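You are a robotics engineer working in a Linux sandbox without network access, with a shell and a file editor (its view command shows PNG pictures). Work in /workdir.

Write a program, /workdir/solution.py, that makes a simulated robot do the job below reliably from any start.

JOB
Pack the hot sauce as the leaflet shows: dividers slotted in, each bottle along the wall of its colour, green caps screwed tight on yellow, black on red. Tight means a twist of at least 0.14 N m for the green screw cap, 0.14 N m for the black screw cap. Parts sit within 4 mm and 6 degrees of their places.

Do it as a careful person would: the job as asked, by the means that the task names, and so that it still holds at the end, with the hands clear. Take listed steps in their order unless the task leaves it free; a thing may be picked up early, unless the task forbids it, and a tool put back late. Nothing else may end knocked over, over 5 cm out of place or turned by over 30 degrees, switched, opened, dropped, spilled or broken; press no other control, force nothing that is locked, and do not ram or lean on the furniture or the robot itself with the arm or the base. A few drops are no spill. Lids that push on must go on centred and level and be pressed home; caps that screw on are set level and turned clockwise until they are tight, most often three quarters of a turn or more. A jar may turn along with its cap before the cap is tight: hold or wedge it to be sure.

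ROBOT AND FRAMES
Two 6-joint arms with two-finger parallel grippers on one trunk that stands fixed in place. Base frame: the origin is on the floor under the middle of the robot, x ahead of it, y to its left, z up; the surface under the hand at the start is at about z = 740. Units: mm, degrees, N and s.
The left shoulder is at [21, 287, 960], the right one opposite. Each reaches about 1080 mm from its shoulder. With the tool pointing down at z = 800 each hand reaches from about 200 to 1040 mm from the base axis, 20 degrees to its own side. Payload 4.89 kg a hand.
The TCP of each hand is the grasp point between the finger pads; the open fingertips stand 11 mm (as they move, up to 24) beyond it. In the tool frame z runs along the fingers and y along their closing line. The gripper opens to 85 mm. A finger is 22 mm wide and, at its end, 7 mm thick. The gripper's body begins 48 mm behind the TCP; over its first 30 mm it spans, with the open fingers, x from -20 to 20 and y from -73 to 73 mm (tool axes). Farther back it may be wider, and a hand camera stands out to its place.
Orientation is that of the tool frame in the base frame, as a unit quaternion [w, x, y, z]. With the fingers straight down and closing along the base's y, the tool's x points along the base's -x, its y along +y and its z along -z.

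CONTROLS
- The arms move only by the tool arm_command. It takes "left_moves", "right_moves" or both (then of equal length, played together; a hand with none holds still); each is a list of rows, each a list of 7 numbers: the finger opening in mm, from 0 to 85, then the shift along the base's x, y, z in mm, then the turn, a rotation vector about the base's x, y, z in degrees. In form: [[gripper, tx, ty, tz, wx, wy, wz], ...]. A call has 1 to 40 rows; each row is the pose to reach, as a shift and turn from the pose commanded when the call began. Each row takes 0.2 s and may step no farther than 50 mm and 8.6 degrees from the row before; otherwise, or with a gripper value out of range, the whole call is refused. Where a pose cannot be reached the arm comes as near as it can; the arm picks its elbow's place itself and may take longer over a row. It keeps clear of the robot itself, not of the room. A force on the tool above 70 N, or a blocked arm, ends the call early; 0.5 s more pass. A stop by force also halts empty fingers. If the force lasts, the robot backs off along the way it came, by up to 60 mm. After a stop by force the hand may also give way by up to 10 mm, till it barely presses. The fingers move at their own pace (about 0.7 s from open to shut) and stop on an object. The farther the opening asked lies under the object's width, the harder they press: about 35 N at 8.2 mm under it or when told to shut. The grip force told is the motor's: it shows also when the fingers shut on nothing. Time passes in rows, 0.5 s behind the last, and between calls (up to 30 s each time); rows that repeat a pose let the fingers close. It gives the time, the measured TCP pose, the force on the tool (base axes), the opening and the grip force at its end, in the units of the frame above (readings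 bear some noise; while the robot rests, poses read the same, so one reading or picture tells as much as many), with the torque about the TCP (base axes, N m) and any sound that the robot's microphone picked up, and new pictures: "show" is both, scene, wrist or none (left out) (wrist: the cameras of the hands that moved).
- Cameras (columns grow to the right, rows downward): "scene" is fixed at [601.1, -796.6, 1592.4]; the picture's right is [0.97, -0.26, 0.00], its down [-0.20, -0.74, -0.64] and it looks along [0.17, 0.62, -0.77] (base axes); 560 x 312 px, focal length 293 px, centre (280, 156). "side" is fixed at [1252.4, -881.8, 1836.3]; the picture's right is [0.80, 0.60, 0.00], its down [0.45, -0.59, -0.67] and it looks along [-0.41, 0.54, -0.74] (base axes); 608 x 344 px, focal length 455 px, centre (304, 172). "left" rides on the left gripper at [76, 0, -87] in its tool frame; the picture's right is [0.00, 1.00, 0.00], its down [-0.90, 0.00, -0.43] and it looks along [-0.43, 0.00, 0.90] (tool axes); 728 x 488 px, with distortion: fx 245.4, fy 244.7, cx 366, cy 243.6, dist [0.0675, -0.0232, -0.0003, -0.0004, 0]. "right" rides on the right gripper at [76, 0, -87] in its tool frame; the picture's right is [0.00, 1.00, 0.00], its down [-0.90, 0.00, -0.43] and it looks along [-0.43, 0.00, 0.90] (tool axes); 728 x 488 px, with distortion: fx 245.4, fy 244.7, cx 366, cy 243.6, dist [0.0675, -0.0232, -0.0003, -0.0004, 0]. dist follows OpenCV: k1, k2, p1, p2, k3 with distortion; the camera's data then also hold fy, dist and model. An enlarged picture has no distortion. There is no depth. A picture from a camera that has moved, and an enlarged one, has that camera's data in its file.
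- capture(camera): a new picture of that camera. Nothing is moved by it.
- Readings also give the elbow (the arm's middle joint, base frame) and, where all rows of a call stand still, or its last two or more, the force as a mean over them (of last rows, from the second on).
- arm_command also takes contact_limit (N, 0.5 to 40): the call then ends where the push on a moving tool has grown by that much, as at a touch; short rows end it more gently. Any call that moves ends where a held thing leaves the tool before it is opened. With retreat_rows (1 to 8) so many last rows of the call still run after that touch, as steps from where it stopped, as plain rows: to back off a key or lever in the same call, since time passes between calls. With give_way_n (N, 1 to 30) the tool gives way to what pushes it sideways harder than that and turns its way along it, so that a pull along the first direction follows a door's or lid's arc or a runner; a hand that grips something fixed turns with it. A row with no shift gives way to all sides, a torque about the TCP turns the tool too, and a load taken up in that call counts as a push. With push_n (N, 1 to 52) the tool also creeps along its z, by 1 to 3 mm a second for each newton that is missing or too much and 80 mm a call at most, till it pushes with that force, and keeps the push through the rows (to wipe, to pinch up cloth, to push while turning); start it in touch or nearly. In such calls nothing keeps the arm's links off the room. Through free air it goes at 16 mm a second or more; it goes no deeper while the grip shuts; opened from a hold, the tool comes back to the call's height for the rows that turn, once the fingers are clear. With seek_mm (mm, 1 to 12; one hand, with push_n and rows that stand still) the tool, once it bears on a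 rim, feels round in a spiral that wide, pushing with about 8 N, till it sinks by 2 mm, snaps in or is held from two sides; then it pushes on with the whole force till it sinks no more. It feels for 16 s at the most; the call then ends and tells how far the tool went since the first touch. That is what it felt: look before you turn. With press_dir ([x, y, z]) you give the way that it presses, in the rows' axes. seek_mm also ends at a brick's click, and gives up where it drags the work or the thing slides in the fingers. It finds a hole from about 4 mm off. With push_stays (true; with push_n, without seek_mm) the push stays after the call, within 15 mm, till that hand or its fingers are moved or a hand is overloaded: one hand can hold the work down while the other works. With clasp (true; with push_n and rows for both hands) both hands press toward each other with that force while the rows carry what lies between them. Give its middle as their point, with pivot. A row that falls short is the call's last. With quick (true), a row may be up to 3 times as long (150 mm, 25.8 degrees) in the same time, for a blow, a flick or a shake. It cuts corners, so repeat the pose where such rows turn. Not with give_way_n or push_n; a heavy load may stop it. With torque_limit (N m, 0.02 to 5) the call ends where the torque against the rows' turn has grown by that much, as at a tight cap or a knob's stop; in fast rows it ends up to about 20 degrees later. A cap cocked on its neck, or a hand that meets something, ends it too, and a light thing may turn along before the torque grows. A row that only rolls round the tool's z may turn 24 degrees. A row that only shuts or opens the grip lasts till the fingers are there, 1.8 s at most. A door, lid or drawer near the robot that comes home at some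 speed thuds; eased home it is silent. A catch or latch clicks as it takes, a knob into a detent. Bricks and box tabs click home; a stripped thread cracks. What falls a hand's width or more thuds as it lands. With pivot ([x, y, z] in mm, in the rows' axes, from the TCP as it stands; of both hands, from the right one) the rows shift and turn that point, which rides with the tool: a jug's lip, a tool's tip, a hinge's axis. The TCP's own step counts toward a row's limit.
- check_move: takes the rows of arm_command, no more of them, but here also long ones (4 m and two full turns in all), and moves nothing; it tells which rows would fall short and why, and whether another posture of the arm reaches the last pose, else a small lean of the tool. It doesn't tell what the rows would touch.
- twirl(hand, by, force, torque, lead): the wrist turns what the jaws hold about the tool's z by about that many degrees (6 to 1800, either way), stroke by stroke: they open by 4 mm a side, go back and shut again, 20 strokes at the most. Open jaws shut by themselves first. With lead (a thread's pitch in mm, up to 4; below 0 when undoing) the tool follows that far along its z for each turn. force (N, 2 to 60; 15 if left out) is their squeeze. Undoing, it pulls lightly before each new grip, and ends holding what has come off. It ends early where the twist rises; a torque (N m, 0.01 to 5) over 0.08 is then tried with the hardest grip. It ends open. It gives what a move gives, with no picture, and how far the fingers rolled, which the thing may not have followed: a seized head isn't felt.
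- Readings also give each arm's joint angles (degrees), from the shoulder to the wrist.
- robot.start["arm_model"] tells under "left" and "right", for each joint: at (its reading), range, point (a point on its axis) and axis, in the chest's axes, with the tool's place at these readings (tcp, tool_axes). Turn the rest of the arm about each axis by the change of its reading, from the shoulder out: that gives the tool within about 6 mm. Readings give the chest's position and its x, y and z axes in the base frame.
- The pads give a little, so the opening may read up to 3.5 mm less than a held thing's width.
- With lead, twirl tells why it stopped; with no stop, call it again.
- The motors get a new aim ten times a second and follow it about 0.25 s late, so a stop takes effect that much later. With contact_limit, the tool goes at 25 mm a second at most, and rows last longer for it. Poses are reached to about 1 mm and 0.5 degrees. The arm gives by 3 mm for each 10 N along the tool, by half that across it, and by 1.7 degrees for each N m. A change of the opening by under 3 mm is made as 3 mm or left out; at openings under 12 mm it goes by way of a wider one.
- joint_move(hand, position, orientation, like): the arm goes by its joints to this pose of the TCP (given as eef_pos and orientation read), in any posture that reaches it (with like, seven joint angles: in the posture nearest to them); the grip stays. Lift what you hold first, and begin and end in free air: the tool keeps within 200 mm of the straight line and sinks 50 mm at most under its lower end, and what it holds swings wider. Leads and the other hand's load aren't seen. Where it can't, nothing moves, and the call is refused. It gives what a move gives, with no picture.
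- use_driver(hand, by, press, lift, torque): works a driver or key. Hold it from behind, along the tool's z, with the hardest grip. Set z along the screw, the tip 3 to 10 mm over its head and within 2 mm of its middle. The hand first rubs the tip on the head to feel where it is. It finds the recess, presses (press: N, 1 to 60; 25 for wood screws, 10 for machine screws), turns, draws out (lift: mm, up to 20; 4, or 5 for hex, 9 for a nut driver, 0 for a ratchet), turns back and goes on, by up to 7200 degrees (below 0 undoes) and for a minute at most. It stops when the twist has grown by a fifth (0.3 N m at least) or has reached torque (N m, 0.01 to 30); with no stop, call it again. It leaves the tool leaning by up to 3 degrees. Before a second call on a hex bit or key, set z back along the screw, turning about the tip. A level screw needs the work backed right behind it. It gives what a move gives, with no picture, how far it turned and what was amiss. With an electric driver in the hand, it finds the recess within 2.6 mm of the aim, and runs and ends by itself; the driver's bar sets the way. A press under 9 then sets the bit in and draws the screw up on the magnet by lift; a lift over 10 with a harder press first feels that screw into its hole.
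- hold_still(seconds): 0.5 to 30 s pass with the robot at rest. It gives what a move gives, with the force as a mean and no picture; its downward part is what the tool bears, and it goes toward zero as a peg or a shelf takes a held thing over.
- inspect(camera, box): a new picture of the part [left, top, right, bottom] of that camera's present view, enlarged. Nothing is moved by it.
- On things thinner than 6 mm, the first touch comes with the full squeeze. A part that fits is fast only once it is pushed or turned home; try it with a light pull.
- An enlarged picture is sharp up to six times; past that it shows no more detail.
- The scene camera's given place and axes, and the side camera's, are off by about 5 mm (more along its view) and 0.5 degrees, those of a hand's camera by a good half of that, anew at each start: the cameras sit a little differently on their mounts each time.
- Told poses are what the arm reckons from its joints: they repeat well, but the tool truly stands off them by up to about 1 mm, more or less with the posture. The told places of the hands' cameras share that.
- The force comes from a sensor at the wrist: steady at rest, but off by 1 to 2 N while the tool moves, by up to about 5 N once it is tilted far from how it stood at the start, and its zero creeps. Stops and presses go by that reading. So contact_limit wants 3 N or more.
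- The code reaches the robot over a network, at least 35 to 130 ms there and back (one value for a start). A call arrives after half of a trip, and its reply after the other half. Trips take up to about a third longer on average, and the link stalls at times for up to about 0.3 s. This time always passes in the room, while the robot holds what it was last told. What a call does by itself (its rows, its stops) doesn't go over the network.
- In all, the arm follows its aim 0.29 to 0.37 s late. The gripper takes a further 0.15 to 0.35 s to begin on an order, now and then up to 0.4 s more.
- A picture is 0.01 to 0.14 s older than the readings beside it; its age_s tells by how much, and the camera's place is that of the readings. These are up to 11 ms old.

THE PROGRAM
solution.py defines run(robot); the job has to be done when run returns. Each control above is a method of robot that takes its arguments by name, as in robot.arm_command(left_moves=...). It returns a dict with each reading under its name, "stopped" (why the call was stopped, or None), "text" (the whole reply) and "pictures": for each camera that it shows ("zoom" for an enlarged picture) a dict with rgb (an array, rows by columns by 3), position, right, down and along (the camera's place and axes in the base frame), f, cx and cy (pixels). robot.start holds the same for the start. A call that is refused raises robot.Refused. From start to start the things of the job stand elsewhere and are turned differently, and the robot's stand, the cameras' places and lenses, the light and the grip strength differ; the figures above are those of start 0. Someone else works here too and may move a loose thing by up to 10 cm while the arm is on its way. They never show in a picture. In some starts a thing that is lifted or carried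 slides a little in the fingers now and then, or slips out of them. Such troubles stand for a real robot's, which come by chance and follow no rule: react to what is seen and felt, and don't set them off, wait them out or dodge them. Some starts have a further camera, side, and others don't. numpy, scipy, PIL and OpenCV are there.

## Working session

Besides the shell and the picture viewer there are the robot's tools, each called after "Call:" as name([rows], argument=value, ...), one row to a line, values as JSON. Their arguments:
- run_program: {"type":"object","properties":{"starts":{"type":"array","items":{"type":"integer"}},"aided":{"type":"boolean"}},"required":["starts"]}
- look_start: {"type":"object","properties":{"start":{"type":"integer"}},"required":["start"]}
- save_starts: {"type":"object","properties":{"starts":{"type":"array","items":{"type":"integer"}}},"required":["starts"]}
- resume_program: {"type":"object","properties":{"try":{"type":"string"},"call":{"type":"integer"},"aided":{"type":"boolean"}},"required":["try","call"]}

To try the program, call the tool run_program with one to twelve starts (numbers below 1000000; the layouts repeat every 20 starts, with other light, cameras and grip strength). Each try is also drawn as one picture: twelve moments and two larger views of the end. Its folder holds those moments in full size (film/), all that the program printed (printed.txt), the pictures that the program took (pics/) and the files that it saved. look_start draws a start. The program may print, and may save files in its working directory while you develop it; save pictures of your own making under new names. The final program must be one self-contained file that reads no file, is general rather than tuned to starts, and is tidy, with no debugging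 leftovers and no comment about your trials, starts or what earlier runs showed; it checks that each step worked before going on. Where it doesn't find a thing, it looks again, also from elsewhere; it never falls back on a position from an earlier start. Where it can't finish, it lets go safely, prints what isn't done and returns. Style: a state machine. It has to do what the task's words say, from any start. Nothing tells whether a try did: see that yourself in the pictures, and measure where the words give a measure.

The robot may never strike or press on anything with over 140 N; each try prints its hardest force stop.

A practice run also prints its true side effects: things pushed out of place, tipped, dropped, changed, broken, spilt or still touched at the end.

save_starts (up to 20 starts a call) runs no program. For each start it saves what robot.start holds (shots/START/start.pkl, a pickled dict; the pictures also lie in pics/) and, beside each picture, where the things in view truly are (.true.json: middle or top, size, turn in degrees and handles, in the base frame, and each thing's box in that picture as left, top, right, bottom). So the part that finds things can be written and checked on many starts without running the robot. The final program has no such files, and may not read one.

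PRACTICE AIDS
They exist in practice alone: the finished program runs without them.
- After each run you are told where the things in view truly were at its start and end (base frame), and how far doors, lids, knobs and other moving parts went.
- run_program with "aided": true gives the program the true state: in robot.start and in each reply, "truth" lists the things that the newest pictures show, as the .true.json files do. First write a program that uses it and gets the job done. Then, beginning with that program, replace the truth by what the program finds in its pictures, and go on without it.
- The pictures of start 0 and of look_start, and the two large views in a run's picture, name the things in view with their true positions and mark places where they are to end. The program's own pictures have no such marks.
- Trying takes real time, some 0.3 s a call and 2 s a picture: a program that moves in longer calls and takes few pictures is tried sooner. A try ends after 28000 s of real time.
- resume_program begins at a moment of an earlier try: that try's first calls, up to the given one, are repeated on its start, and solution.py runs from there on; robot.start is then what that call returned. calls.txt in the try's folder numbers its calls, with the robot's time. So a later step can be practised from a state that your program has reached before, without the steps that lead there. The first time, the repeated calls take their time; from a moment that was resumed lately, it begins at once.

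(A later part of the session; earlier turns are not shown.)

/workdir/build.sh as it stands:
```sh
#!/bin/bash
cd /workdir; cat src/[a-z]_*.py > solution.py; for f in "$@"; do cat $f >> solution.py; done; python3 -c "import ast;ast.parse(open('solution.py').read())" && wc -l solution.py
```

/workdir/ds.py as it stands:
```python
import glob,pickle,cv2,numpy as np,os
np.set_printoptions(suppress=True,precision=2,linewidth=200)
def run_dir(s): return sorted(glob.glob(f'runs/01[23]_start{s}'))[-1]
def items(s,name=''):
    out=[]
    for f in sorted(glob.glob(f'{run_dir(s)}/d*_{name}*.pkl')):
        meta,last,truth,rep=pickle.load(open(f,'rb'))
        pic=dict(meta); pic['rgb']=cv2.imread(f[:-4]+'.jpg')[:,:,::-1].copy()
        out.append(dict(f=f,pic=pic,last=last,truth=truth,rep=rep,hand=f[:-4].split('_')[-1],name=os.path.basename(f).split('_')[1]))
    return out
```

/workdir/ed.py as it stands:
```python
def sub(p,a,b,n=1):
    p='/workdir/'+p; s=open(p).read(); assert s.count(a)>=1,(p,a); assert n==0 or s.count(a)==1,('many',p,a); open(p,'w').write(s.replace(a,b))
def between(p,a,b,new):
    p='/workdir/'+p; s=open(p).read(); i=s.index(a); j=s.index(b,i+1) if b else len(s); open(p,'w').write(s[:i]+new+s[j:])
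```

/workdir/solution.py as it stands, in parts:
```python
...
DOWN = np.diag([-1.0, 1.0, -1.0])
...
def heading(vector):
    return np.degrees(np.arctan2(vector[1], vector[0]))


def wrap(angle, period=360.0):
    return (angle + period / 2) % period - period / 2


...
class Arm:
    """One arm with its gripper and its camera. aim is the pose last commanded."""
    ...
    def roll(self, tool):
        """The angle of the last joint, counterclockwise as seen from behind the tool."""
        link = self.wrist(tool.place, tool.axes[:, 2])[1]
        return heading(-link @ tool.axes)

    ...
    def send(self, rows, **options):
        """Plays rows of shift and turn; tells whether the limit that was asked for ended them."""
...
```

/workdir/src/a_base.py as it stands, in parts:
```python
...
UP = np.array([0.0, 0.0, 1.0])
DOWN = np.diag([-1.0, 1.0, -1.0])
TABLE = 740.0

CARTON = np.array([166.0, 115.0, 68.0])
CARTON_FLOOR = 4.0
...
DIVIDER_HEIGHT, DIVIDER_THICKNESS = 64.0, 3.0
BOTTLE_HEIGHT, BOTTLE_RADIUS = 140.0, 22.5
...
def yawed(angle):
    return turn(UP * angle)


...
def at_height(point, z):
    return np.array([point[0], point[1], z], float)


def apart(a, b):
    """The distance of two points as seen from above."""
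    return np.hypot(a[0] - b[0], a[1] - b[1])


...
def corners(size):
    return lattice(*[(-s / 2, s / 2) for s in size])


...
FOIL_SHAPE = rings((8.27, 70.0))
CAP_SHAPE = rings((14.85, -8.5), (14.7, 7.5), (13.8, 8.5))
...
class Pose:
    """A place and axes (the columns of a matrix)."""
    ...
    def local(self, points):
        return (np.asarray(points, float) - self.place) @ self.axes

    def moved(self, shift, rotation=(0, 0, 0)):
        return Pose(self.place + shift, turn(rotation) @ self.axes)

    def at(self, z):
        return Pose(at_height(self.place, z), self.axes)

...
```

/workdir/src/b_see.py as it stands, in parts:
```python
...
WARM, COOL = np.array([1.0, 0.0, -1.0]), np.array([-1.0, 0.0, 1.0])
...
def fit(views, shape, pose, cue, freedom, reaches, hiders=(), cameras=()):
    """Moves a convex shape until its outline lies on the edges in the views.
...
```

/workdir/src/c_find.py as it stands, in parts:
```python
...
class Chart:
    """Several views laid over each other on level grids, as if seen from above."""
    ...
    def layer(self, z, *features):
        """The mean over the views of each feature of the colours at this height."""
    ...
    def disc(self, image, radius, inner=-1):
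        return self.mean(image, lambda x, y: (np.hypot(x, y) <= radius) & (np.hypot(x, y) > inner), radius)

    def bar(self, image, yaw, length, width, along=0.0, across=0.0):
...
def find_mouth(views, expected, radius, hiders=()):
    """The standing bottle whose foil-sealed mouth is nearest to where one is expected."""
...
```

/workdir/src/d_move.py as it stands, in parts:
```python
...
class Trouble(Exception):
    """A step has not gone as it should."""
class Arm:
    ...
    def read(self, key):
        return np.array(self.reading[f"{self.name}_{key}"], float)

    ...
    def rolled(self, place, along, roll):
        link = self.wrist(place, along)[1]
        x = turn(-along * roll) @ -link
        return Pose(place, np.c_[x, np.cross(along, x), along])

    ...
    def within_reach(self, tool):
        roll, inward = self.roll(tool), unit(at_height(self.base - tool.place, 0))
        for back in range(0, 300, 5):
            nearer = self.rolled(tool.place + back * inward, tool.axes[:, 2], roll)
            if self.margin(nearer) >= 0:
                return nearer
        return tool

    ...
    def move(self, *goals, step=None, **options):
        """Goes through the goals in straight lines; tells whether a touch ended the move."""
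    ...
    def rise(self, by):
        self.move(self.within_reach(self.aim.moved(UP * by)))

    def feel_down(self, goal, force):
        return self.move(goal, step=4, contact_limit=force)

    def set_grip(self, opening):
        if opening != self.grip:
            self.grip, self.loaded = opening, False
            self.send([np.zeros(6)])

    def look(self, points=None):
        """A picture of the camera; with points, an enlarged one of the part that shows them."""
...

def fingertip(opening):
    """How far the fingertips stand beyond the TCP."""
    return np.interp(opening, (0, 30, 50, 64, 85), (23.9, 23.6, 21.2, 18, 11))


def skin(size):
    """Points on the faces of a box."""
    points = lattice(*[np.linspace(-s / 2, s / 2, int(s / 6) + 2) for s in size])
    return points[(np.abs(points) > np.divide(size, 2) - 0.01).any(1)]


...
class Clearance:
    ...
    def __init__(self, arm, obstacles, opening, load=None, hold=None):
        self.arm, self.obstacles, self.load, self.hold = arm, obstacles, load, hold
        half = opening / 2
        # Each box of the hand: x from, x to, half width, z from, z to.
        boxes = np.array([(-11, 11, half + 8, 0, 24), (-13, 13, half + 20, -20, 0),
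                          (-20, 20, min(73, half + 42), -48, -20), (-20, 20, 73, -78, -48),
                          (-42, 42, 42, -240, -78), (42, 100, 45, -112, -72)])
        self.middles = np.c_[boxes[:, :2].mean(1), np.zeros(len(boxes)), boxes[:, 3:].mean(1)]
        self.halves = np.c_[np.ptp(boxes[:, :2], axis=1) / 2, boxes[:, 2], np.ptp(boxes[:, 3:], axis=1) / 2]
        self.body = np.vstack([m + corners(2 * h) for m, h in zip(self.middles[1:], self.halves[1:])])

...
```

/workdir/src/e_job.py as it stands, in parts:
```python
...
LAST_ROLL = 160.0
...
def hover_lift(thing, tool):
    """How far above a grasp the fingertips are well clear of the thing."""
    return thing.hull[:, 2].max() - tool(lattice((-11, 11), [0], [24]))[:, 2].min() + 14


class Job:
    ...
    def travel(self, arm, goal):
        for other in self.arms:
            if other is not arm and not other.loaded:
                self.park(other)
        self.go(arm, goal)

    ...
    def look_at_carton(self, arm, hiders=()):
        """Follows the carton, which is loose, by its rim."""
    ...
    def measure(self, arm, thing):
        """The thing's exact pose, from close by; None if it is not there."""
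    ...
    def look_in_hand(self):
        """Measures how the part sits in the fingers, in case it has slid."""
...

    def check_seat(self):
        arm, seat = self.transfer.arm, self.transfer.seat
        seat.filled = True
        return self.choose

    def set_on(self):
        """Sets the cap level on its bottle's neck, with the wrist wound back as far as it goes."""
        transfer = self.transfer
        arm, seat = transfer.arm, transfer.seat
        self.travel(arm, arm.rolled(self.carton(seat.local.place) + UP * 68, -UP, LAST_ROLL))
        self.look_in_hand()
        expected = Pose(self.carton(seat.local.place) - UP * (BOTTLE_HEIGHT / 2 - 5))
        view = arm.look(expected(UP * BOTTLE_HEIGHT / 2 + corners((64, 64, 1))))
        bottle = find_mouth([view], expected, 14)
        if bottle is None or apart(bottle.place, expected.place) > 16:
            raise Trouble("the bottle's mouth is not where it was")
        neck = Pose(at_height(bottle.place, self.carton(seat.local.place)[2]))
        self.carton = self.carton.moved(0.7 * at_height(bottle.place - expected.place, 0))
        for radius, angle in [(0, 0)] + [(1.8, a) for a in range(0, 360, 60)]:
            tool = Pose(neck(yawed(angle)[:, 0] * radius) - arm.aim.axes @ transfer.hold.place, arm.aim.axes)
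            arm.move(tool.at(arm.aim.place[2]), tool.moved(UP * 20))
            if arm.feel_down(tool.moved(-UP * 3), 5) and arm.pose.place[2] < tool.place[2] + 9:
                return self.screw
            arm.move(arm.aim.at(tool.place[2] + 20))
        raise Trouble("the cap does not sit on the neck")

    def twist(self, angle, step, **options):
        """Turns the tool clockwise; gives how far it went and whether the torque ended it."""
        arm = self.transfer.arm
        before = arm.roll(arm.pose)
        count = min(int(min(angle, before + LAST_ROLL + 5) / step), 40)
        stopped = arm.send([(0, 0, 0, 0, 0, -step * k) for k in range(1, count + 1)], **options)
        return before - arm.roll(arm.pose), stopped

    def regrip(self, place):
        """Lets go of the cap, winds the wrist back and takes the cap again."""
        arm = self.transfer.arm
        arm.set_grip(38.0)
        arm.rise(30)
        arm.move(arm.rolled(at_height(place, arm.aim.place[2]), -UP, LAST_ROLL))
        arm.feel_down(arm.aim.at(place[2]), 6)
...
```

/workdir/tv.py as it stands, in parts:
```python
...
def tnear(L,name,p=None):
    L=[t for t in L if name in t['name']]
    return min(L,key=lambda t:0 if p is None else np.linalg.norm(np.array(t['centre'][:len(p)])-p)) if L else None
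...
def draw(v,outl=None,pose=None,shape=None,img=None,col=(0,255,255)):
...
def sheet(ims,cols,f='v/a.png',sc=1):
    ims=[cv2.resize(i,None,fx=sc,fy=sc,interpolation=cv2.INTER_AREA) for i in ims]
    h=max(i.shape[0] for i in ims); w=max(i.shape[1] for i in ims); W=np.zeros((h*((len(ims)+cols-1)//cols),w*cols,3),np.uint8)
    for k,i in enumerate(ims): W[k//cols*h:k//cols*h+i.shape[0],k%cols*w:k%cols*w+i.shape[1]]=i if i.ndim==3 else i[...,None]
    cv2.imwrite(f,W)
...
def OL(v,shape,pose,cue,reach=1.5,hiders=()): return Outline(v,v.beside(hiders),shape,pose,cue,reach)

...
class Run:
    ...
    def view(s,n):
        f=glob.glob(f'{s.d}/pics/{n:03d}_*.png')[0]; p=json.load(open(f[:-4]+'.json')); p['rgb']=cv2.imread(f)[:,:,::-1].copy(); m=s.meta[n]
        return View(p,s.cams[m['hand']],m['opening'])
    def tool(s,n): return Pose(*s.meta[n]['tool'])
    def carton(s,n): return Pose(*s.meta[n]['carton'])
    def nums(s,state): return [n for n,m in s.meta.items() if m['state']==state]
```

```bash
cd /workdir && grep -v "things\|^   pic" runs/015_start0/log.txt | grep -v "approach\|take\|choose\|check_seat" | cut -c1-150 | sed -n '1,62p'; echo ...; grep "twist\|press" runs/015_start0/log.txt | cut -c1-140 | head -16; grep -B4 "recover" runs/015_start0/log.txt | grep "pic\|inhand"; tail -1 runs/015_start0/log.txt
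```

```text
[0 t0 p0 cpu0] get_bearings 
[40 t76 p16 cpu11] find_dividers 
   plan long divider [857.2 250.6 774.4] left lean 0 roll -87 -> [0. 0. 2.]
   measure long divider 1.0 (array([-0.1, -0.4,  0. ]), 'err [ 0.1  0.2 -1.6] yaw 0.0 ttilt 0')
   feel False at [856.7 249.8 810.4] above goal 0.0
[51 t99 p19 cpu13] insert 
   carton 0.99 err [-0.6  0.8  0. ] yaw 0.1 ttilt 0
   feel True at [728.8 -66.1 813.2] above goal 4.0
   plan short divider [773.1 250.5 774.6] left lean 0 roll -87 -> [25.5  0.   2. ]
   measure short divider 0.97 (array([ 0.3, -0.6,  0. ]), 'err [ 0.4 -0.2 -1.4] yaw 0.1 ttilt 0')
   feel False at [773.1 250.  810.1] above goal -0.5
[65 t127 p21 cpu14] insert 
   carton 0.99 err [-0.2  0.8  0. ] yaw 0.2 ttilt 0
   feel False at [708.4 -81.5 837.1] above goal 0.0
   plan short divider [815.  250.5 775.9] left lean 0 roll -87 -> [-25.5   0.    2. ]
   measure short divider 0.97 (array([0.2, 0.7, 0. ]), 'err [ 0.1  1.2 -0.1] yaw 0.0 ttilt 0')
   feel False at [815.1 250.7 811.9] above goal -0.0
[78 t151 p23 cpu14] insert 
   carton 0.96 err [0.1 1.2 0. ] yaw 0.1 ttilt 0
   feel False at [749.1 -50.  837.3] above goal -0.2
   plan red bottle [887.6 -49.6 810. ] right lean -12 roll -1 -> [51.  25.5 40. ]
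   measure red bottle 1.0 (array([-0.1,  0.4,  0. ]), 'err [0.5 0.7 0. ] yaw 71.0 ttilt 0')
   feel False at [884.3 -49.2 886.9] above goal -0.5
[94 t184 p25 cpu14] insert 
   inhand 0.61 [-0.2  0.  -0.1] err [ 0.3  0.8 -0.5] yaw 85.5 ttilt 1
   carton 1.0 err [0.2 0.2 0. ] yaw 0.2 ttilt 0
   feel True at [ 700.8 -116.5  894.1] above goal 5.9
   plan red bottle [ 875.7 -339.6  810. ] right lean 0 roll 4 -> [-51.   25.5  40. ]
   measure red bottle 1.0 (array([-0.3,  0.4, -0. ]), 'err [ 0.5  0.8 -0. ] yaw -80.0 ttilt 0')
   feel False at [ 874.9 -339.7  887.3] above goal -0.4
[108 t208 p28 cpu14] insert 
   inhand 1.0 [-1.3  0.  -0.8] err [-0.3  0.2  0.2] yaw -80.1 ttilt 0
   carton 1.0 err [0.2 0.1 0. ] yaw 0.1 ttilt 0
   feel True at [783.7 -55.7 894.1] above goal 6.2
   plan red bottle [ 858.3 -466.4  810. ] right lean 0 roll -2 -> [ 0.  25.5 40. ]
   measure red bottle 1.0 (array([-0.2,  0.3,  0. ]), 'err [0.1 0.9 0. ] yaw -87.0 ttilt 0')
   feel False at [ 857.9 -466.9  887.9] above goal 0.2
[122 t233 p31 cpu15] insert 
   inhand 1.0 [-0.6  0.   0. ] err [ 0.2 -0.3 -0.2] yaw 78.3 ttilt 0
   carton 1.0 err [0.4 0.1 0. ] yaw 0.2 ttilt 0
   feel True at [743.9 -86.2 895.1] above goal 6.3
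   plan yellow bottle [ 681.5 -262.2  810. ] right lean 0 roll -2 -> [-51.  -25.5  40. ]
   measure yellow bottle 1.0 (array([0. , 0.4, 0. ]), 'err [0.6 1.1 0. ] yaw -41.0 ttilt 0')
   feel False at [ 681.8 -262.1  887.4] above goal -0.3
[137 t260 p34 cpu15] insert 
   inhand 1.0 [-0.1  0.  -0.3] err [ 1.2  0.6 -0.3] yaw -40.7 ttilt 0
   carton 1.0 err [0.4 0.5 0. ] yaw 0.2 ttilt 0
   feel True at [754.5 -14.5 894.3] above goal 5.9
   plan yellow bottle [ 568.4 -270.1  810. ] right lean 0 roll -2 -> [  0.  -25.5  40. ]
   measure yellow bottle 1.0 (array([0. , 0.1, 0. ]), 'err [0.4 1.  0. ] yaw -22.0 ttilt 0')
   feel False at [ 568.5 -270.5  887.7] above goal -0.0
[152 t287 p37 cpu15] insert 
   inhand 1.0 [-0.   0.   0.3] err [ 0.9 -0.8 -0.3] yaw -23.0 ttilt 0
   carton 1.0 err [0.2 0.2 0. ] yaw 0.1 ttilt 0
   feel True at [713.3 -45.6 894.8] above goal 5.8
   plan yellow bottle [ 604.6 -471.6  810. ] right lean 0 roll 5 -> [ 51.  -25.5  40. ]
   measure yellow bottle 1.0 (array([ 0.1,  0.3, -0. ]), 'err [ 0.7  0.7 -0. ] yaw 11.0 ttilt 0')
   feel False at [ 605.5 -471.7  887.4] above goal -0.3
[166 t312 p40 cpu16] insert 
   inhand 1.0 [ 0.6  0.  -0.4] err [ 0.6 -0.2 -0. ] yaw -4.0 ttilt 0
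   carton 1.0 err [0.3 0.1 0. ] yaw 0.1 ttilt 0
   feel True at [674.9 -76.2 894.3] above goal 5.9
...
   twist (320, 20) {'push_n': 10, 'torque_limit': 0.12} -> 320 False z 901.1 F [ 0.4 -0.7  8.6] Tz 0.050
   twist (220, 20) {'push_n': 10, 'torque_limit': 0.07} -> 214 True z 898.9 F [-0.1  0.2  1.6] Tz -0.010
   press 4.5 17.4 F [-0.9 -3.8 19.1] at [ 704.9 -112.5  898.8] Tz 0.000
   twist (120, 5) {'torque_limit': 0.2} -> 18 True z 898.9 F [-0.6 -0.4  1.5] Tz -0.010
   twist (320, 20) {'push_n': 10, 'torque_limit': 0.12} -> 320 False z 901.4 F [-0.9 -0.5  9.4] Tz 0.040
   twist (220, 20) {'push_n': 10, 'torque_limit': 0.07} -> 220 True z 897.8 F [0.7 0.3 1.8] Tz -0.020
   press 4.5 17.15 F [ 4.1 -1.9 17.9] at [781.8 -53.1 897.5] Tz 0.000
   twist (120, 5) {'torque_limit': 0.2} -> 31 True z 897.5 F [1.  0.2 1.7] Tz -0.030
   twist (320, 20) {'push_n': 10, 'torque_limit': 0.12} -> 320 False z 900.7 F [-0.2 -0.1  8. ] Tz 0.040
   twist (220, 20) {'push_n': 10, 'torque_limit': 0.07} -> 220 False z 898.3 F [-0.7 -0.8  9.1] Tz 0.090
   press 4.5 17.55 F [-1.3 -3.9 18.9] at [745.9 -79.8 898. ] Tz 0.010
   twist (120, 5) {'torque_limit': 0.2} -> 16 True z 898.2 F [ 0.4 -0.7  1.5] Tz 0.000
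   twist (320, 20) {'push_n': 10, 'torque_limit': 0.12} -> 320 False z 901.1 F [ 0.  -2.   8.4] Tz 0.050
   twist (220, 20) {'push_n': 10, 'torque_limit': 0.07} -> 219 True z 898.9 F [0.9 0.1 1.7] Tz -0.010
   press 4.5 17.3 F [ 0.6  3.2 17.2] at [754.6 -16.3 898.4] Tz 0.000
   twist (120, 5) {'torque_limit': 0.2} -> 100 True z 898.5 F [0.4 0.3 1.4] Tz 0.020
   pic 256 right [745. -85. 949.]
   inhand 0.84 [ 0.2  0.  -0.3] err [-0.5  0.  -0.3] yaw -26.0 ttilt 0
   pic 257 right [745. -85. 949.]
   pic 293 right [744. -84. 949.]
   inhand 0.88 [ 0.1  0.  -1. ] err [0.5 0.4 0.3] yaw -26.0 ttilt 0
   pic 294 right [744. -84. 949.]
   pic 329 right [744. -84. 949.]
   inhand 0.88 [-0.3  0.  -0.8] err [0.2 0.3 0.1] yaw -25.9 ttilt 0
   pic 330 right [744. -84. 949.]
   pic 365 right [745. -84. 949.]
   inhand 0.87 [-0.   0.  -0.9] err [-0.1  0.4  0.2] yaw -26.7 ttilt 0
   pic 366 right [745. -84. 949.]
   pic 401 right [744. -83. 949.]
   inhand 0.93 [-0.1  0.  -0.7] err [ 0.2  0.1 -0.1] yaw -25.9 ttilt 0
   pic 402 right [744. -83. 949.]
   pic 437 right [745. -84. 950.]
   inhand 0.86 [-0.   0.  -0.4] err [-0.4  0.3  0. ] yaw -26.0 ttilt 0
   pic 438 right [745. -84. 950.]
   pic 473 right [744. -84. 949.]
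   inhand 0.87 [-0.   0.  -0.8] err [-0.6  0.2 -0.1] yaw -26.8 ttilt 0
   pic 474 right [744. -84. 949.]
end calls 635 t 1227.9 pics 137
```

```bash
cd /workdir && cat > t10.py <<'EOF'
from tv import *
R=Run('015'); ims=[]
for n in R.nums('set_on')[1:8:2]+R.nums('set_on')[-1:]:
    v=R.view(n); t=tnear(R.meta[n]['truth'],'bottle',R.tool(n).place[:2]); E=Pose(t['centre'])
    chart = Chart([v], E.place, (28,28), 1.0)
    warm = chart.layer(887, lambda rgb: np.tanh(3 * rgb @ WARM))[0]
    lip = np.min([chart.bar(warm, yaw, 3, 8, 10) for yaw in range(0, 360, 60)], 0)
    score = 0.5 * (lip + chart.disc(warm, 11, 8.5)) - chart.disc(warm, 7)
    P,q=fit([v], FOIL_SHAPE, E, COOL, (4, 4, 1, 0, 0, 0), (2.5, 1.2))
    print(n,score.max(),q,P.place-E.place)
    ims.append(draw(v,OL(v,FOIL_SHAPE,P,COOL),P))
sheet(ims,5,sc=.5)
EOF
python3 t10.py; grep "twist\|press" runs/015_start0/log.txt | cut -c1-140 | tail -8
```

```text
   twist (320, 20) {'push_n': 10, 'torque_limit': 0.12} -> 320 False z 901.3 F [0.1 0.1 9.5] Tz 0.030
   twist (220, 20) {'push_n': 10, 'torque_limit': 0.07} -> 220 False z 898.6 F [-1.9 -0.3 10.5] Tz 0.080
   press 4.5 17.45 F [-4.3  0.3 18.6] at [678.4 -75.2 898.5] Tz 0.000
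   twist (120, 5) {'torque_limit': 0.2} -> 12 True z 898.8 F [-2.1  0.7  1.8] Tz -0.050
   twist (320, 20) {'push_n': 10, 'torque_limit': 0.12} -> 320 False z 900.8 F [-1.4  0.   9. ] Tz 0.030
   twist (220, 20) {'push_n': 10, 'torque_limit': 0.07} -> 108 True z 899.9 F [0.2 0.5 1. ] Tz 0.030
   press 4.5 17.4 F [-3.6  1.6 17.7] at [721.2 -46.  899.6] Tz -0.020
   twist (120, 5) {'torque_limit': 0.2} -> 109 True z 898.9 F [-1.3  0.2  1.9] Tz -0.030Traceback (most recent call last):
  File "/workdir/t10.py", line 4, in <module>
    v=R.view(n); t=tnear(R.meta[n]['truth'],'bottle',R.tool(n).place[:2]); E=Pose(t['centre'])
  File "/workdir/tv.py", line 46, in view
    f=glob.glob(f'{s.d}/pics/{n:03d}_*.png')[0]; p=json.load(open(f[:-4]+'.json')); p['rgb']=cv2.imread(f)[:,:,::-1].copy(); m=s.meta[n]
      ~~~~~~~~~~~~~~~~~~~~~~~~~~~~~~~~~~~~~~^^^
IndexError: list index out of range
```

View /workdir/v/a.png

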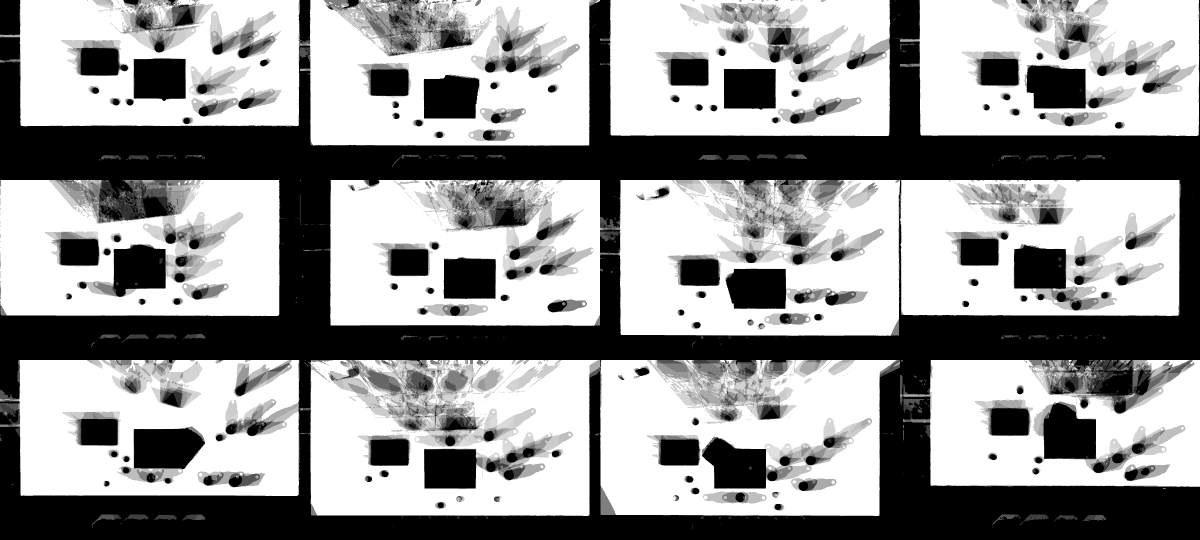

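```bash
cd /workdir && ls runs/015_start0/pics/*.png | xargs -n1 basename | tr '\n' ' ' | cut -c1-1500; python3 -c "
from tv import *
R=Run('015'); print(R.nums('set_on'))"
```

```text
000_left.png 000_right.png 000_scene.png 000_side.png 006_left.png 008_left.png 011_left.png 013_left.png 017_right.png 019_right.png 022_right.png 024_right.png 028_zoom.png 030_zoom.png 033_zoom.png 035_zoom.png 042_zoom.png 045_zoom.png 047_zoom.png 050_zoom.png 053_zoom.png 055_zoom.png 059_left.png 068_zoom.png 077_left.png 084_zoom.png 093_left.png 100_zoom.png 112_zoom.png 119_zoom.png 120_zoom.png 128_zoom.png 135_zoom.png 136_zoom.png 144_zoom.png 152_zoom.png 153_zoom.png 161_zoom.png 168_zoom.png 169_zoom.png 177_zoom.png 184_zoom.png 185_zoom.png 193_zoom.png 201_zoom.png 202_zoom.png 212_zoom.png 220_zoom.png 221_zoom.png 254_zoom.png 261_zoom.png 262_zoom.png 288_zoom.png 296_zoom.png 297_zoom.png 308_left.png 310_left.png 312_left.png 314_left.png 318_right.png 320_right.png 322_right.png 324_right.png 328_zoom.png 335_zoom.png 336_zoom.png 346_left.png 348_left.png 350_left.png 352_left.png 356_right.png 358_right.png 360_right.png 362_right.png 366_zoom.png 373_zoom.png 374_zoom.png 384_left.png 386_left.png 388_left.png 390_left.png 394_right.png 396_right.png 398_right.png 400_right.png 404_zoom.png 411_zoom.png 412_zoom.png 422_left.png 424_left.png 426_left.png 428_left.png 432_right.png 434_right.png 436_right.png 438_right.png 441_zoom.png 449_zoom.png 450_zoom.png 459_left.png 461_left.png 463_left.png 465_left.png 470_right.png 472_right.png 474_right.png 476_right.png 479_zoom.png 486_zoom.png 487_zoom.png 497_left.png 499_left.png 501_left.png 503_l
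[186, 187, 224, 225, 256, 257, 293, 294, 329, 330, 365, 366, 401, 402, 437, 438, 473, 474, 509, 510, 541, 542, 578, 579, 609, 610]
```

```bash
cd /workdir && python3 - <<'EOF'
from ed import *
sub('tv.py',"f=glob.glob(f'{s.d}/pics/{n:03d}_*.png')[0];","f=sorted([f for f in glob.glob(f'{s.d}/pics/*.png') if '/000_' not in f],key=lambda f:int(os.path.basename(f).split('_')[0]))[list(s.meta).index(n)];")
EOF
python3 t10.py
```

```text
187 0.5002285 0.9166666666666666 [-0.45 -0.4  -0.11]
225 0.5007601 0.9444444444444444 [ 0.2   0.3  -0.07]
257 0.3936539 0.6944444444444444 [-0.12  0.88 -0.03]
294 0.41832662 0.75 [-0.09  1.08 -0.03]
610 0.4579038 0.8888888888888888 [-0.28 -0.43 -0.13]
```

View /workdir/v/a.png

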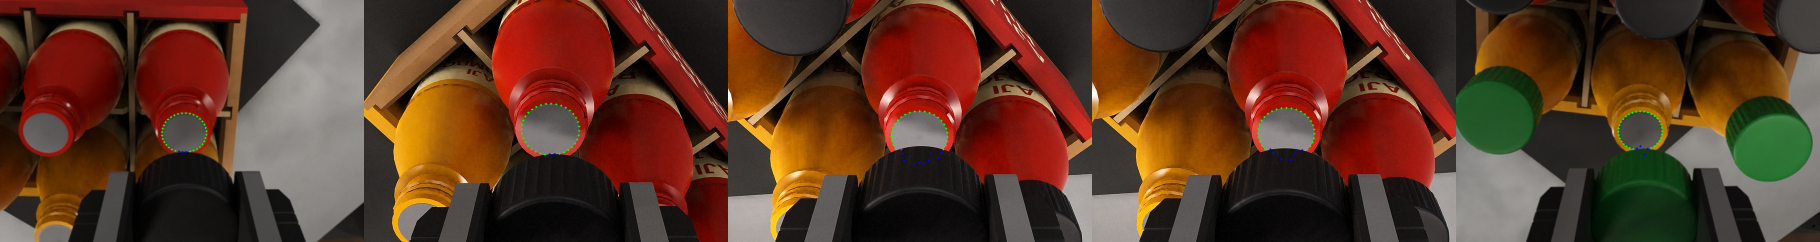

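```bash
cd /workdir && python3 - <<'EOF'
from ed import *
between('src/e_job.py','    def check_seat','    def twist','''    def check_seat(self):
        """Makes sure that the part is where it belongs: by touch for a divider, else by sight."""
        arm, thing, seat = self.transfer.arm, self.transfer.thing, self.transfer.seat
        thing.pose = self.carton * seat.local
        if thing.kind == "divider":
            top = Pose(thing.pose(UP * (DIVIDER_HEIGHT / 2 + FINGERTIP)), arm.aim.axes)
            arm.set_grip(0.0)
            arm.move(top.moved(UP * 24))
            seat.filled = arm.feel_down(top.moved(-UP * 6), 6) and arm.pose.place[2] < top.place[2] + 3
            arm.rise(40)
        else:
            self.look_at_carton(arm, [thing.hull])
            thing.pose = self.carton * seat.local
            pose = self.measure(arm, thing)
            seat.filled = pose is not None and apart(pose.place, thing.pose.place) < 8
        if not seat.filled:
            raise Trouble(f"the {thing} is not in its place")
        return self.choose

    def set_on(self):
        """Sets the cap level on its bottle's neck, with the wrist wound back as far as it goes."""
        transfer = self.transfer
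        arm, home = transfer.arm, self.carton(transfer.seat.local.place)
        beside = arm.rolled(home + UP * 68, -UP, LAST_ROLL) * Pose((-14, 0, 0))
        self.travel(arm, arm.within_reach(arm.rolled(beside.place, -UP, LAST_ROLL)))
        self.look_in_hand()
        expected = Pose(home - UP * (BOTTLE_HEIGHT / 2 - 5))
        view = arm.look(home + corners((64, 64, 10)))
        bottle = find_mouth([view], expected, 14, [(arm.pose * transfer.hold)(CAP_SHAPE)])
        if bottle is None or apart(bottle.place, home) > 16:
            raise Trouble("the bottle's mouth is not where it was")
        for radius, angle in [(0, 0)] + [(1.8, a) for a in range(0, 360, 60)]:
            place = at_height(bottle.place, home[2]) + yawed(angle)[:, 0] * radius
            axes = arm.rolled(place, -UP, LAST_ROLL).axes
            tool = Pose(place - axes @ transfer.hold.place, axes)
            arm.move(tool.at(arm.aim.place[2]), tool.moved(UP * 20))
            if arm.feel_down(tool.moved(-UP * 3), 5) and arm.pose.place[2] < tool.place[2] + 9:
                return self.screw
            arm.move(arm.aim.at(tool.place[2] + 20))
        raise Trouble("the cap does not sit on the neck")

''')
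between('src/d_move.py','def fingertip','def skin','')
sub('src/a_base.py','TABLE = 740.0\n','TABLE = 740.0\nFINGERTIP = 24.0\n')
sub('src/d_move.py','(-11, 11, half + 8, 0, 24)','(-11, 11, half + 8, 0, FINGERTIP)')
sub('src/e_job.py','[0], [24]','[0], [FINGERTIP]')
EOF
./build.sh dev_tail.py; cat > sm.py <<'EOF'
import sys,glob,re,numpy as np
for d in sorted([d for a in sys.argv[1:] for d in glob.glob(f'runs/{a}*')],key=lambda d:(d[5:8],int(d.split('start')[1].split('_')[0]))):
    try: Ls=open(d+'/log.txt').read().split('\n')
    except FileNotFoundError: print(d,'no log'); continue
    out=[];plan=''
    for i,l in enumerate(Ls):
        if l.startswith('   plan'): plan=' '.join(l.split()[1:3])
        if '] recover' in l: out.append(f"#{l.split()[0][1:]} {plan}: {l.split('recover')[1].strip()[:60]}")
        if 'Traceback' in l: out.append('CRASH')
    tw=[re.search(r'-> (-?\d+) (\w+)',l).groups() for l in Ls if l.startswith('   twist') and ', 5)' in l]
    nf=sum(l.startswith('   feel') for l in Ls)
    print(d[5:],Ls[-2][4:],'feels',nf,'tight',' '.join(a+('' if b=='True' else '!') for a,b in tw)); 
    for o in out[:7]: print('     ',o)
EOF
```

```text
1335 solution.py
```

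Call:
run_program(starts=[1,2,3,7], aided=true)

```text
start 1: the program ran to its end; ended at 768 s after 420 calls; force stops 0; side effects: none; picture: runs/016_start1/film.png
truly, at the start (base frame, mm): sauce carton middle [680.0, -54.0, 777.0], turned -98.0 degrees; long divider middle [757.0, 300.0, 776.0], turned -90.0 degrees; short divider middle [715.0, 300.0, 776.0], turned -90.0 degrees; short divider middle [673.0, 300.0, 776.0], turned -90.0 degrees; yellow sauce bottle middle [761.0, -420.0, 810.0], turned -45.0 degrees; yellow sauce bottle middle [451.0, -190.0, 810.0], turned -172.0 degrees; yellow sauce bottle middle [789.0, -203.0, 810.0], turned 4.0 degrees; red sauce bottle middle [893.0, -288.0, 810.0], turned -126.0 degrees; red sauce bottle middle [534.0, -230.0, 810.0], turned 50.0 degrees; red sauce bottle middle [789.0, -308.0, 810.0], turned 128.0 degrees; green screw cap middle [454.0, 51.0, 748.0], turned -88.0 degrees; green screw cap middle [681.0, -507.0, 748.0], turned 58.0 degrees; green screw cap middle [513.0, 153.0, 748.0], turned 160.0 degrees; black screw cap middle [604.0, 271.0, 748.0], turned -107.0 degrees; black screw cap middle [699.0, -221.0, 748.0], turned -90.0 degrees; black screw cap middle [548.0, 267.0, 748.0], turned -96.0 degrees
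truly, at the end (base frame, mm): sauce carton middle [683.0, -52.0, 777.0], turned -99.0 degrees; long divider middle [683.0, -53.0, 779.0], turned 81.0 degrees; short divider middle [687.0, -28.0, 779.0], turned 171.0 degrees; short divider middle [679.0, -78.0, 779.0], turned 171.0 degrees; yellow sauce bottle middle [650.0, -98.0, 817.0], turned -39.0 degrees; yellow sauce bottle middle [656.0, -49.0, 817.0], turned 161.0 degrees; yellow sauce bottle middle [667.0, 3.0, 817.0], turned -2.0 degrees; red sauce bottle middle [701.0, -109.0, 817.0], turned -145.0 degrees; red sauce bottle middle [718.0, -5.0, 817.0], turned 54.0 degrees; red sauce bottle middle [708.0, -58.0, 817.0], turned 125.0 degrees; green screw cap middle [650.0, -98.0, 882.0], turned -143.0 degrees; green screw cap middle [667.0, 3.0, 882.0], turned 56.0 degrees; green screw cap middle [656.0, -49.0, 882.0], turned 103.0 degrees; black screw cap middle [701.0, -109.0, 882.0], turned -176.0 degrees; black screw cap middle [718.0, -5.0, 882.0], turned -142.0 degrees; black screw cap middle [708.0, -58.0, 882.0], turned -159.0 degrees
The hot sauce is packed.

start 2: the program ran to its end; ended at 934 s after 528 calls; force stops 0; side effects: none; picture: runs/016_start2/film.png
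truly, at the start (base frame, mm): sauce carton middle [663.0, 5.0, 777.0], turned -106.0 degrees; long divider middle [807.0, 300.0, 776.0], turned -90.0 degrees; short divider middle [765.0, 300.0, 776.0], turned -90.0 degrees; short divider middle [723.0, 300.0, 776.0], turned -90.0 degrees; yellow sauce bottle middle [740.0, -266.0, 810.0], turned -159.0 degrees; yellow sauce bottle middle [532.0, -225.0, 810.0], turned -152.0 degrees; yellow sauce bottle middle [803.0, -508.0, 810.0], turned -30.0 degrees; red sauce bottle middle [829.0, -240.0, 810.0], turned -111.0 degrees; red sauce bottle middle [836.0, -125.0, 810.0], turned 41.0 degrees; red sauce bottle middle [573.0, -354.0, 810.0], turned 159.0 degrees; green screw cap middle [632.0, 368.0, 748.0], turned 55.0 degrees; green screw cap middle [660.0, -227.0, 748.0], turned 109.0 degrees; green screw cap middle [863.0, 138.0, 748.0], turned -180.0 degrees; black screw cap middle [590.0, 253.0, 748.0], turned -4.0 degrees; black screw cap middle [526.0, -127.0, 748.0], turned -135.0 degrees; black screw cap middle [587.0, 180.0, 748.0], turned 112.0 degrees
truly, at the end (base frame, mm): sauce carton middle [661.0, 7.0, 777.0], turned -106.0 degrees; long divider middle [661.0, 7.0, 779.0], turned 74.0 degrees; short divider middle [668.0, 32.0, 779.0], turned 164.0 degrees; short divider middle [654.0, -18.0, 779.0], turned 164.0 degrees; yellow sauce bottle middle [636.0, 14.0, 817.0], turned -130.0 degrees; yellow sauce bottle middle [650.0, 63.0, 817.0], turned -123.0 degrees; yellow sauce bottle middle [624.0, -35.0, 817.0], turned 14.0 degrees; red sauce bottle middle [686.0, -2.0, 817.0], turned -114.0 degrees; red sauce bottle middle [702.0, 50.0, 817.0], turned 26.0 degrees; red sauce bottle middle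 [673.0, -51.0, 817.0], turned 171.0 degrees; green screw cap middle [632.0, 368.0, 748.0], turned 55.0 degrees; green screw cap middle [660.0, -227.0, 748.0], turned 109.0 degrees; green screw cap middle [863.0, 138.0, 748.0], turned -180.0 degrees; black screw cap middle [686.0, -2.0, 882.0], turned -70.0 degrees; black screw cap middle [702.0, 50.0, 882.0], turned -163.0 degrees; black screw cap middle [673.0, -51.0, 882.0], turned 72.0 degrees
Trouble: the black cap is not in its place
Trouble: no black cap is within reach
Trouble: no black cap is within reach
Trouble: no black cap is within reach
Trouble: no black cap is within reach
Trouble: no black cap is within reach
Trouble: no black cap is within reach
Trouble: no black cap is within reach
Trouble: no black cap is within reach
Trouble: no black cap is within reach
Trouble: no black cap is within reach
Trouble: no black cap is within reach
Trouble: no black cap is within reach
Not done: black cap, green cap, green cap, green cap (no black cap is within reach).

start 3: the program ran to its end; ended at 835 s after 446 calls; force stops 0; side effects: none; picture: runs/016_start3/film.png
truly, at the start (base frame, mm): sauce carton middle [722.0, 25.0, 777.0], turned 87.0 degrees; long divider middle [807.0, 250.0, 776.0], turned -90.0 degrees; short divider middle [765.0, 250.0, 776.0], turned -90.0 degrees; short divider middle [723.0, 250.0, 776.0], turned -90.0 degrees; yellow sauce bottle middle [608.0, -221.0, 810.0], turned 57.0 degrees; yellow sauce bottle middle [773.0, -403.0, 810.0], turned -55.0 degrees; yellow sauce bottle middle [851.0, -73.0, 810.0], turned 108.0 degrees; red sauce bottle middle [686.0, -492.0, 810.0], turned 27.0 degrees; red sauce bottle middle [519.0, -97.0, 810.0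], turned 24.0 degrees; red sauce bottle middle [769.0, -262.0, 810.0], turned 63.0 degrees; green screw cap middle [641.0, 213.0, 748.0], turned 118.0 degrees; green screw cap middle [500.0, -344.0, 748.0], turned 93.0 degrees; green screw cap middle [565.0, 167.0, 748.0], turned 148.0 degrees; black screw cap middle [844.0, 50.0, 748.0], turned -109.0 degrees; black screw cap middle [546.0, 35.0, 748.0], turned -122.0 degrees; black screw cap middle [590.0, 315.0, 748.0], turned 170.0 degrees
truly, at the end (base frame, mm): sauce carton middle [725.0, 25.0, 777.0], turned 86.0 degrees; long divider middle [725.0, 25.0, 779.0], turned -94.0 degrees; short divider middle [726.0, 50.0, 779.0], turned -4.0 degrees; short divider middle [722.0, -1.0, 779.0], turned -4.0 degrees; yellow sauce bottle middle [752.0, 24.0, 817.0], turned 19.0 degrees; yellow sauce bottle middle [747.0, -28.0, 817.0], turned -51.0 degrees; yellow sauce bottle middle [756.0, 75.0, 817.0], turned 93.0 degrees; red sauce bottle middle [696.0, -26.0, 817.0], turned -16.0 degrees; red sauce bottle middle [703.0, 79.0, 817.0], turned 5.0 degrees; red sauce bottle middle [701.0, 28.0, 817.0], turned 59.0 degrees; green screw cap middle [747.0, -28.0, 882.0], turned 47.0 degrees; green screw cap middle [756.0, 75.0, 882.0], turned 97.0 degrees; green screw cap middle [752.0, 24.0, 882.0], turned 69.0 degrees; black screw cap middle [696.0, -26.0, 882.0], turned -66.0 degrees; black screw cap middle [703.0, 79.0, 882.0], turned -152.0 degrees; black screw cap middle [701.0, 28.0, 882.0], turned 108.0 degrees
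Trouble: the part slipped out of the fingers
The hot sauce is packed.

start 7: the program ran to its end; ended at 1290 s after 690 calls; force stops 0; side effects: none; picture: runs/016_start7/film.png
truly, at the start (base frame, mm): sauce carton middle [716.0, 70.0, 777.0], turned -113.0 degrees; long divider middle [807.0, 350.0, 776.0], turned -90.0 degrees; short divider middle [765.0, 350.0, 776.0], turned -90.0 degrees; short divider middle [723.0, 350.0, 776.0], turned -90.0 degrees; yellow sauce bottle middle [500.0, -131.0, 810.0], turned 5.0 degrees; yellow sauce bottle middle [624.0, -362.0, 810.0], turned 161.0 degrees; yellow sauce bottle middle [804.0, -402.0, 810.0], turned -84.0 degrees; red sauce bottle middle [720.0, -150.0, 810.0], turned 129.0 degrees; red sauce bottle middle [541.0, -57.0, 810.0], turned 90.0 degrees; red sauce bottle middle [625.0, -146.0, 810.0], turned 161.0 degrees; green screw cap middle [612.0, 374.0, 748.0], turned -76.0 degrees; green screw cap middle [551.0, -272.0, 748.0], turned 3.0 degrees; green screw cap middle [845.0, 227.0, 748.0], turned -83.0 degrees; black screw cap middle [508.0, 421.0, 748.0], turned -89.0 degrees; black screw cap middle [535.0, 130.0, 748.0], turned -96.0 degrees; black screw cap middle [542.0, 46.0, 748.0], turned -107.0 degrees
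truly, at the end (base frame, mm): sauce carton middle [710.0, 65.0, 777.0], turned -114.0 degrees; long divider middle [709.0, 65.0, 779.0], turned -114.0 degrees; short divider middle [719.0, 88.0, 779.0], turned 156.0 degrees; short divider middle [699.0, 42.0, 779.0], turned 156.0 degrees; yellow sauce bottle middle [707.0, 121.0, 817.0], turned 26.0 degrees; yellow sauce bottle middle [686.0, 75.0, 817.0], turned -163.0 degrees; yellow sauce bottle middle [665.0, 28.0, 817.0], turned -48.0 degrees; red sauce bottle middle [733.0, 54.0, 817.0], turned 135.0 degrees; red sauce bottle middle [754.0, 99.0, 817.0], turned 122.0 degrees; red sauce bottle middle [711.0, 8.0, 817.0], turned 167.0 degrees; green screw cap middle [612.0, 374.0, 748.0], turned -76.0 degrees; green screw cap middle [551.0, -272.0, 748.0], turned 3.0 degrees; green screw cap middle [845.0, 227.0, 748.0], turned -83.0 degrees; black screw cap middle [508.0, 421.0, 748.0], turned -89.0 degrees; black screw cap middle [532.0, 211.0, 748.0], turned -95.0 degrees; black screw cap middle [754.0, 99.0, 882.0], turned -93.0 degrees
Trouble: the fingers did not shut on the cap
Trouble: the bottle's mouth is not where it was
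Trouble: the bottle's mouth is not where it was
Trouble: the bottle's mouth is not where it was
Trouble: the bottle's mouth is not where it was
Trouble: the bottle's mouth is not where it was
Trouble: the bottle's mouth is not where it was
Trouble: the bottle's mouth is not where it was
Trouble: the bottle's mouth is not where it was
Trouble: the bottle's mouth is not where it was
Trouble: the bottle's mouth is not where it was
Trouble: the bottle's mouth is not where it was
Trouble: the black cap is not where it was
Not done: black cap, black cap, black cap, green cap, green cap, green cap (the black cap is not where it was).
```

```bash
cd /workdir && python3 sm.py 016 | grep -v "^  "; grep -B6 -m1 "recover" runs/016_start2/log.txt | cut -c1-170; echo; grep -B14 -m1 "recover" runs/016_start7/log.txt | cut -c1-170; grep -B8 -m1 recover runs/016_start3/log.txt | cut -c1-170; grep -A3 check_seat runs/016_start[123]/log.txt | grep -A1 "carton" | grep -v "pic\|--" | cut -d- -f2- | cut -c1-110 | head -20;  grep -A5 check_seat runs/016_start[123]/log.txt | grep "measure.*cap" | awk '{printf "%s:%s ", $3,$5}'
```

```text
016_start1 calls 420 t 768.2 pics 84 feels 39 tight 15 19 17 23 23 32
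016_start2 calls 528 t 934.1 pics 165 feels 30 tight 25 19 23
016_start3 calls 446 t 834.7 pics 93 feels 40 tight 76 22 25 30 55 32
016_start7 calls 690 t 1290.0 pics 187 feels 50 tight 104! 120! 120!
   twist (120, 5) {'torque_limit': 0.2} -> 23 True z 898.9 F [ 0.5 -0.2  1.7] Tz -0.030
[306 t575 p67 cpu22] check_seat 
   pic 307 left [687.  -2. 949.]
   carton 1.0 err [0.3 0.3 0. ] yaw 0.0 ttilt 0
   pic 308 left [687.  -2. 949.]
   measure black cap 0.6 None
[308 t575 p69 cpu22] recover the black cap is not in its place

[213 t385 p57 cpu21] screw 
   twist (320, 20) {'push_n': 10, 'torque_limit': 0.12} -> 320 False z 901.2 F [0.1 0.  8.2] Tz 0.040
   feel False at [760.2 104.4 900. ] above goal 0.1
   twist (220, 20) {'push_n': 10, 'torque_limit': 0.07} -> 219 True z 898.3 F [ 0.6 -0.7  1.6] Tz -0.030
[222 t412 p57 cpu21] tighten 
   press 4.5 10.3 F [ 3.3  2.8 11.4] at [757.  102.3 898.4] Tz 0.010
   twist (120, 5) {'torque_limit': 0.2} -> 104 False z 898.5 F [ 2.9  1.3 10. ] Tz 0.100
   feel False at [761.3 104.6 898.6] above goal -0.3
   press 6 10.3 F [ 4.   4.1 12. ] at [752.7 101.3 898.5] Tz 0.040
   twist (120, 5) {'torque_limit': 0.2} -> 120 False z 898.5 F [3.  2.  9.6] Tz 0.080
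   feel False at [761.2 103.9 898.1] above goal -0.8
   press 7.5 10.3 F [ 5.9  2.3 11.4] at [749.4 100.6 897.9] Tz 0.010
   twist (120, 5) {'torque_limit': 0.2} -> 120 False z 896.9 F [ 2.5  1.9 11. ] Tz 0.100
   feel True at [760.2 104.4 912.4] above goal 13.5
[266 t509 p57 cpu21] recover the fingers did not shut on the cap
   measure yellow bottle 1.0 (array([ 0.1, -1. , -0. ]), 'err [ 0.3  0.6 -0. ] yaw 60.0 ttilt 0')
[161 t291 p44 cpu19] choose 
   plan yellow bottle [ 609.1 -220.1  810. ] right lean 0 roll -7 -> [  0.  -25.5  40. ]
[161 t291 p44 cpu19] approach 
   pic 164 right [ 608. -220.  918.]
   measure yellow bottle 1.0 (array([-1. ,  0.2, -0. ]), 'err [ 0.1  1.1 -0. ] yaw -57.0 ttilt 0')
[164 t296 p45 cpu19] take 
   feel False at [ 607.8 -219.6  887.5] above goal -0.2
[168 t303 p45 cpu20] recover the part slipped out of the fingers
   carton 1.0 err [0.3 0.1 0.1] yaw -0.2 ttilt 0
   carton 1.0 err [0.1 0.1 0.1] yaw -0.2 ttilt 0
   carton 1.0 err [0.2 0.  0.1] yaw -0.2 ttilt 0
   carton 1.0 err [0.4 0.5 0.1] yaw -0.2 ttilt 0
   carton 1.0 err [0.4 0.4 0.1] yaw -0.2 ttilt 0
   carton 1.0 err [ 0.3 -0.1  0.1] yaw -0.2 ttilt 0
   carton 1.0 err [-0.4  0.3  0.1] yaw -0.3 ttilt 0
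   carton 0.91 err [0.6 0.5 0.1] yaw 0.4 ttilt 0
   carton 1.0 err [0.3 0.7 0.1] yaw 0.3 ttilt 0
   carton 1.0 err [-0.2 -0.3  0.1] yaw 0.4 ttilt 0
   carton 0.92 err [0.8 0.5 0.1] yaw -0.0 ttilt 0
   carton 1.0 err [0.1 0.1 0.1] yaw 0.4 ttilt 0
   carton 1.0 err [0.9 0.  0. ] yaw 0.5 ttilt 0
   carton 1.0 err [ 0.5 -0.1  0. ] yaw 0.5 ttilt 0
   carton 1.0 err [ 0.4 -0.   0. ] yaw 0.4 ttilt 0
   carton 1.0 err [0.8 0.  0. ] yaw 0.5 ttilt 0
   carton 1.0 err [ 0.7 -0.2  0. ] yaw 0.4 ttilt 0
   carton 1.0 err [0.7 0.  0. ] yaw 0.4 ttilt 0
   carton 1.0 err [-0.4 -0.3  0. ] yaw 0.1 ttilt 0
   carton 1.0 err [0.2 0.  0. ] yaw 0.1 ttilt 0
black:0.94 black:0.98 black:0.62 green:1.0 green:1.0 green:1.0 black:1.0 black:0.65 black:0.6 black:0.98 black:0.87 black:0.78 green:1.0 green:1.0 green:1.0 
```

```bash
cd /workdir && cat > x_tight.py <<'EOF'

np.set_printoptions(suppress=True, precision=1, linewidth=200)
def run(robot):
    h='left' if robot.start['left_eef_pos'][2]<920 else 'right'
    st=dict(robot.start); st['pictures']={h:robot.capture(camera=h)['pictures'][h]}; robot_start=st
    class R:
        start=st
        def __getattr__(s,k): return getattr(robot,k)
    a=Arm(R(),h); a.grip=0.0
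    def truth():
        T=robot.capture(camera='scene')['truth']; p=a.pose.place
        n=lambda k:min([t for t in T if k in t['name']],key=lambda t:apart(t['centre'],p))
        return n('cap'),n('bottle'),n('carton')
    def still(): a.send([np.zeros(6)]*3)
    def trial(P,W,roll,depth,ang=45,sweep=40):
        a.set_grip(38.0); a.rise(30); c,b,k=truth(); C=Pose(k['centre'],yawed(k['yaw'])); loc=C.local(b['centre'])
        a.move(a.rolled(at_height(c['centre'],a.aim.place[2]),-UP,0))
        sg=-np.sign(loc[:2]+0.1); d=C.axes@np.array([sg[0]*np.cos(np.radians(ang)),sg[1]*np.sin(np.radians(ang)),0])
        # roll = angle from wedge direction to the closing line
        yaw=heading(d)+roll; opts=[Pose(a.aim.place,yawed(yaw-90+k)@DOWN) for k in (0,180)]
        a.move(min(opts,key=lambda p:abs(a.roll(p)-30))); a.move(a.aim.at(899),step=10); still(); F0=a.read('force'); T0=a.read('torque'); a.set_grip(0.0); still()
        for _ in range(10):
            F=a.read('force')-F0; lack=np.array([W+F@d,P-F[2]])
            if (lack<(0.4,1)).all(): break
            s,dz=np.clip(lack*(0.6,0.35),0,(1.5,5)); w=np.cross(UP,d)*np.degrees(s/depth)
            a.send([(*(d*s-UP*dz),*w)]*3)
        c0,b0,k0=truth(); o=[]; side=np.cross(UP,d)
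        for _ in range(4):
            ax=a.aim.axes[:,2]; a.send([(0,0,0,*(ax*sweep/4*k/2)) for k in (1,2,2,2)]); F=a.read('force')-F0; T=a.read('torque')-T0
            o.append('%.2f(%.1f,%.1f,%.0f)'%(T[2],-F@d,-F@side,F[2]))
        c1,b1,k1=truth()
        print(f'P{P} W{W} r{roll} d{depth} a{ang}:',*o,'cap %.0f bot %.0f'%(wrap(c1['yaw']-c0['yaw']),wrap(b1['yaw']-b0['yaw'])),'rel %.0f'%wrap(c1['yaw']-b1['yaw']),'tilt',b0['tilt'],b1['tilt'],'carton',np.array(k1['centre'][:2])-k['centre'][:2])
    for t in TRIALS: trial(*t)
EOF
cat > xb.sh <<'EOF'
#!/bin/bash
cd /workdir; cat src/[a-z]_*.py $1 > solution.py; echo "$2" >> solution.py
EOF
chmod +x xb.sh; ./xb.sh x_tight.py "TRIALS=[(0,0,0,1e5),(6,0,0,1e5),(12,0,0,1e5),(6,3,20,1e5),(6,3,20,110),(6,4.5,20,110),(6,4.5,110,110),(6,4.5,65,110),(6,4.5,-25,110),(3,4.5,20,110),(10,4.5,20,110),(6,4.5,20,60)]"
```

```text
(no output)
```

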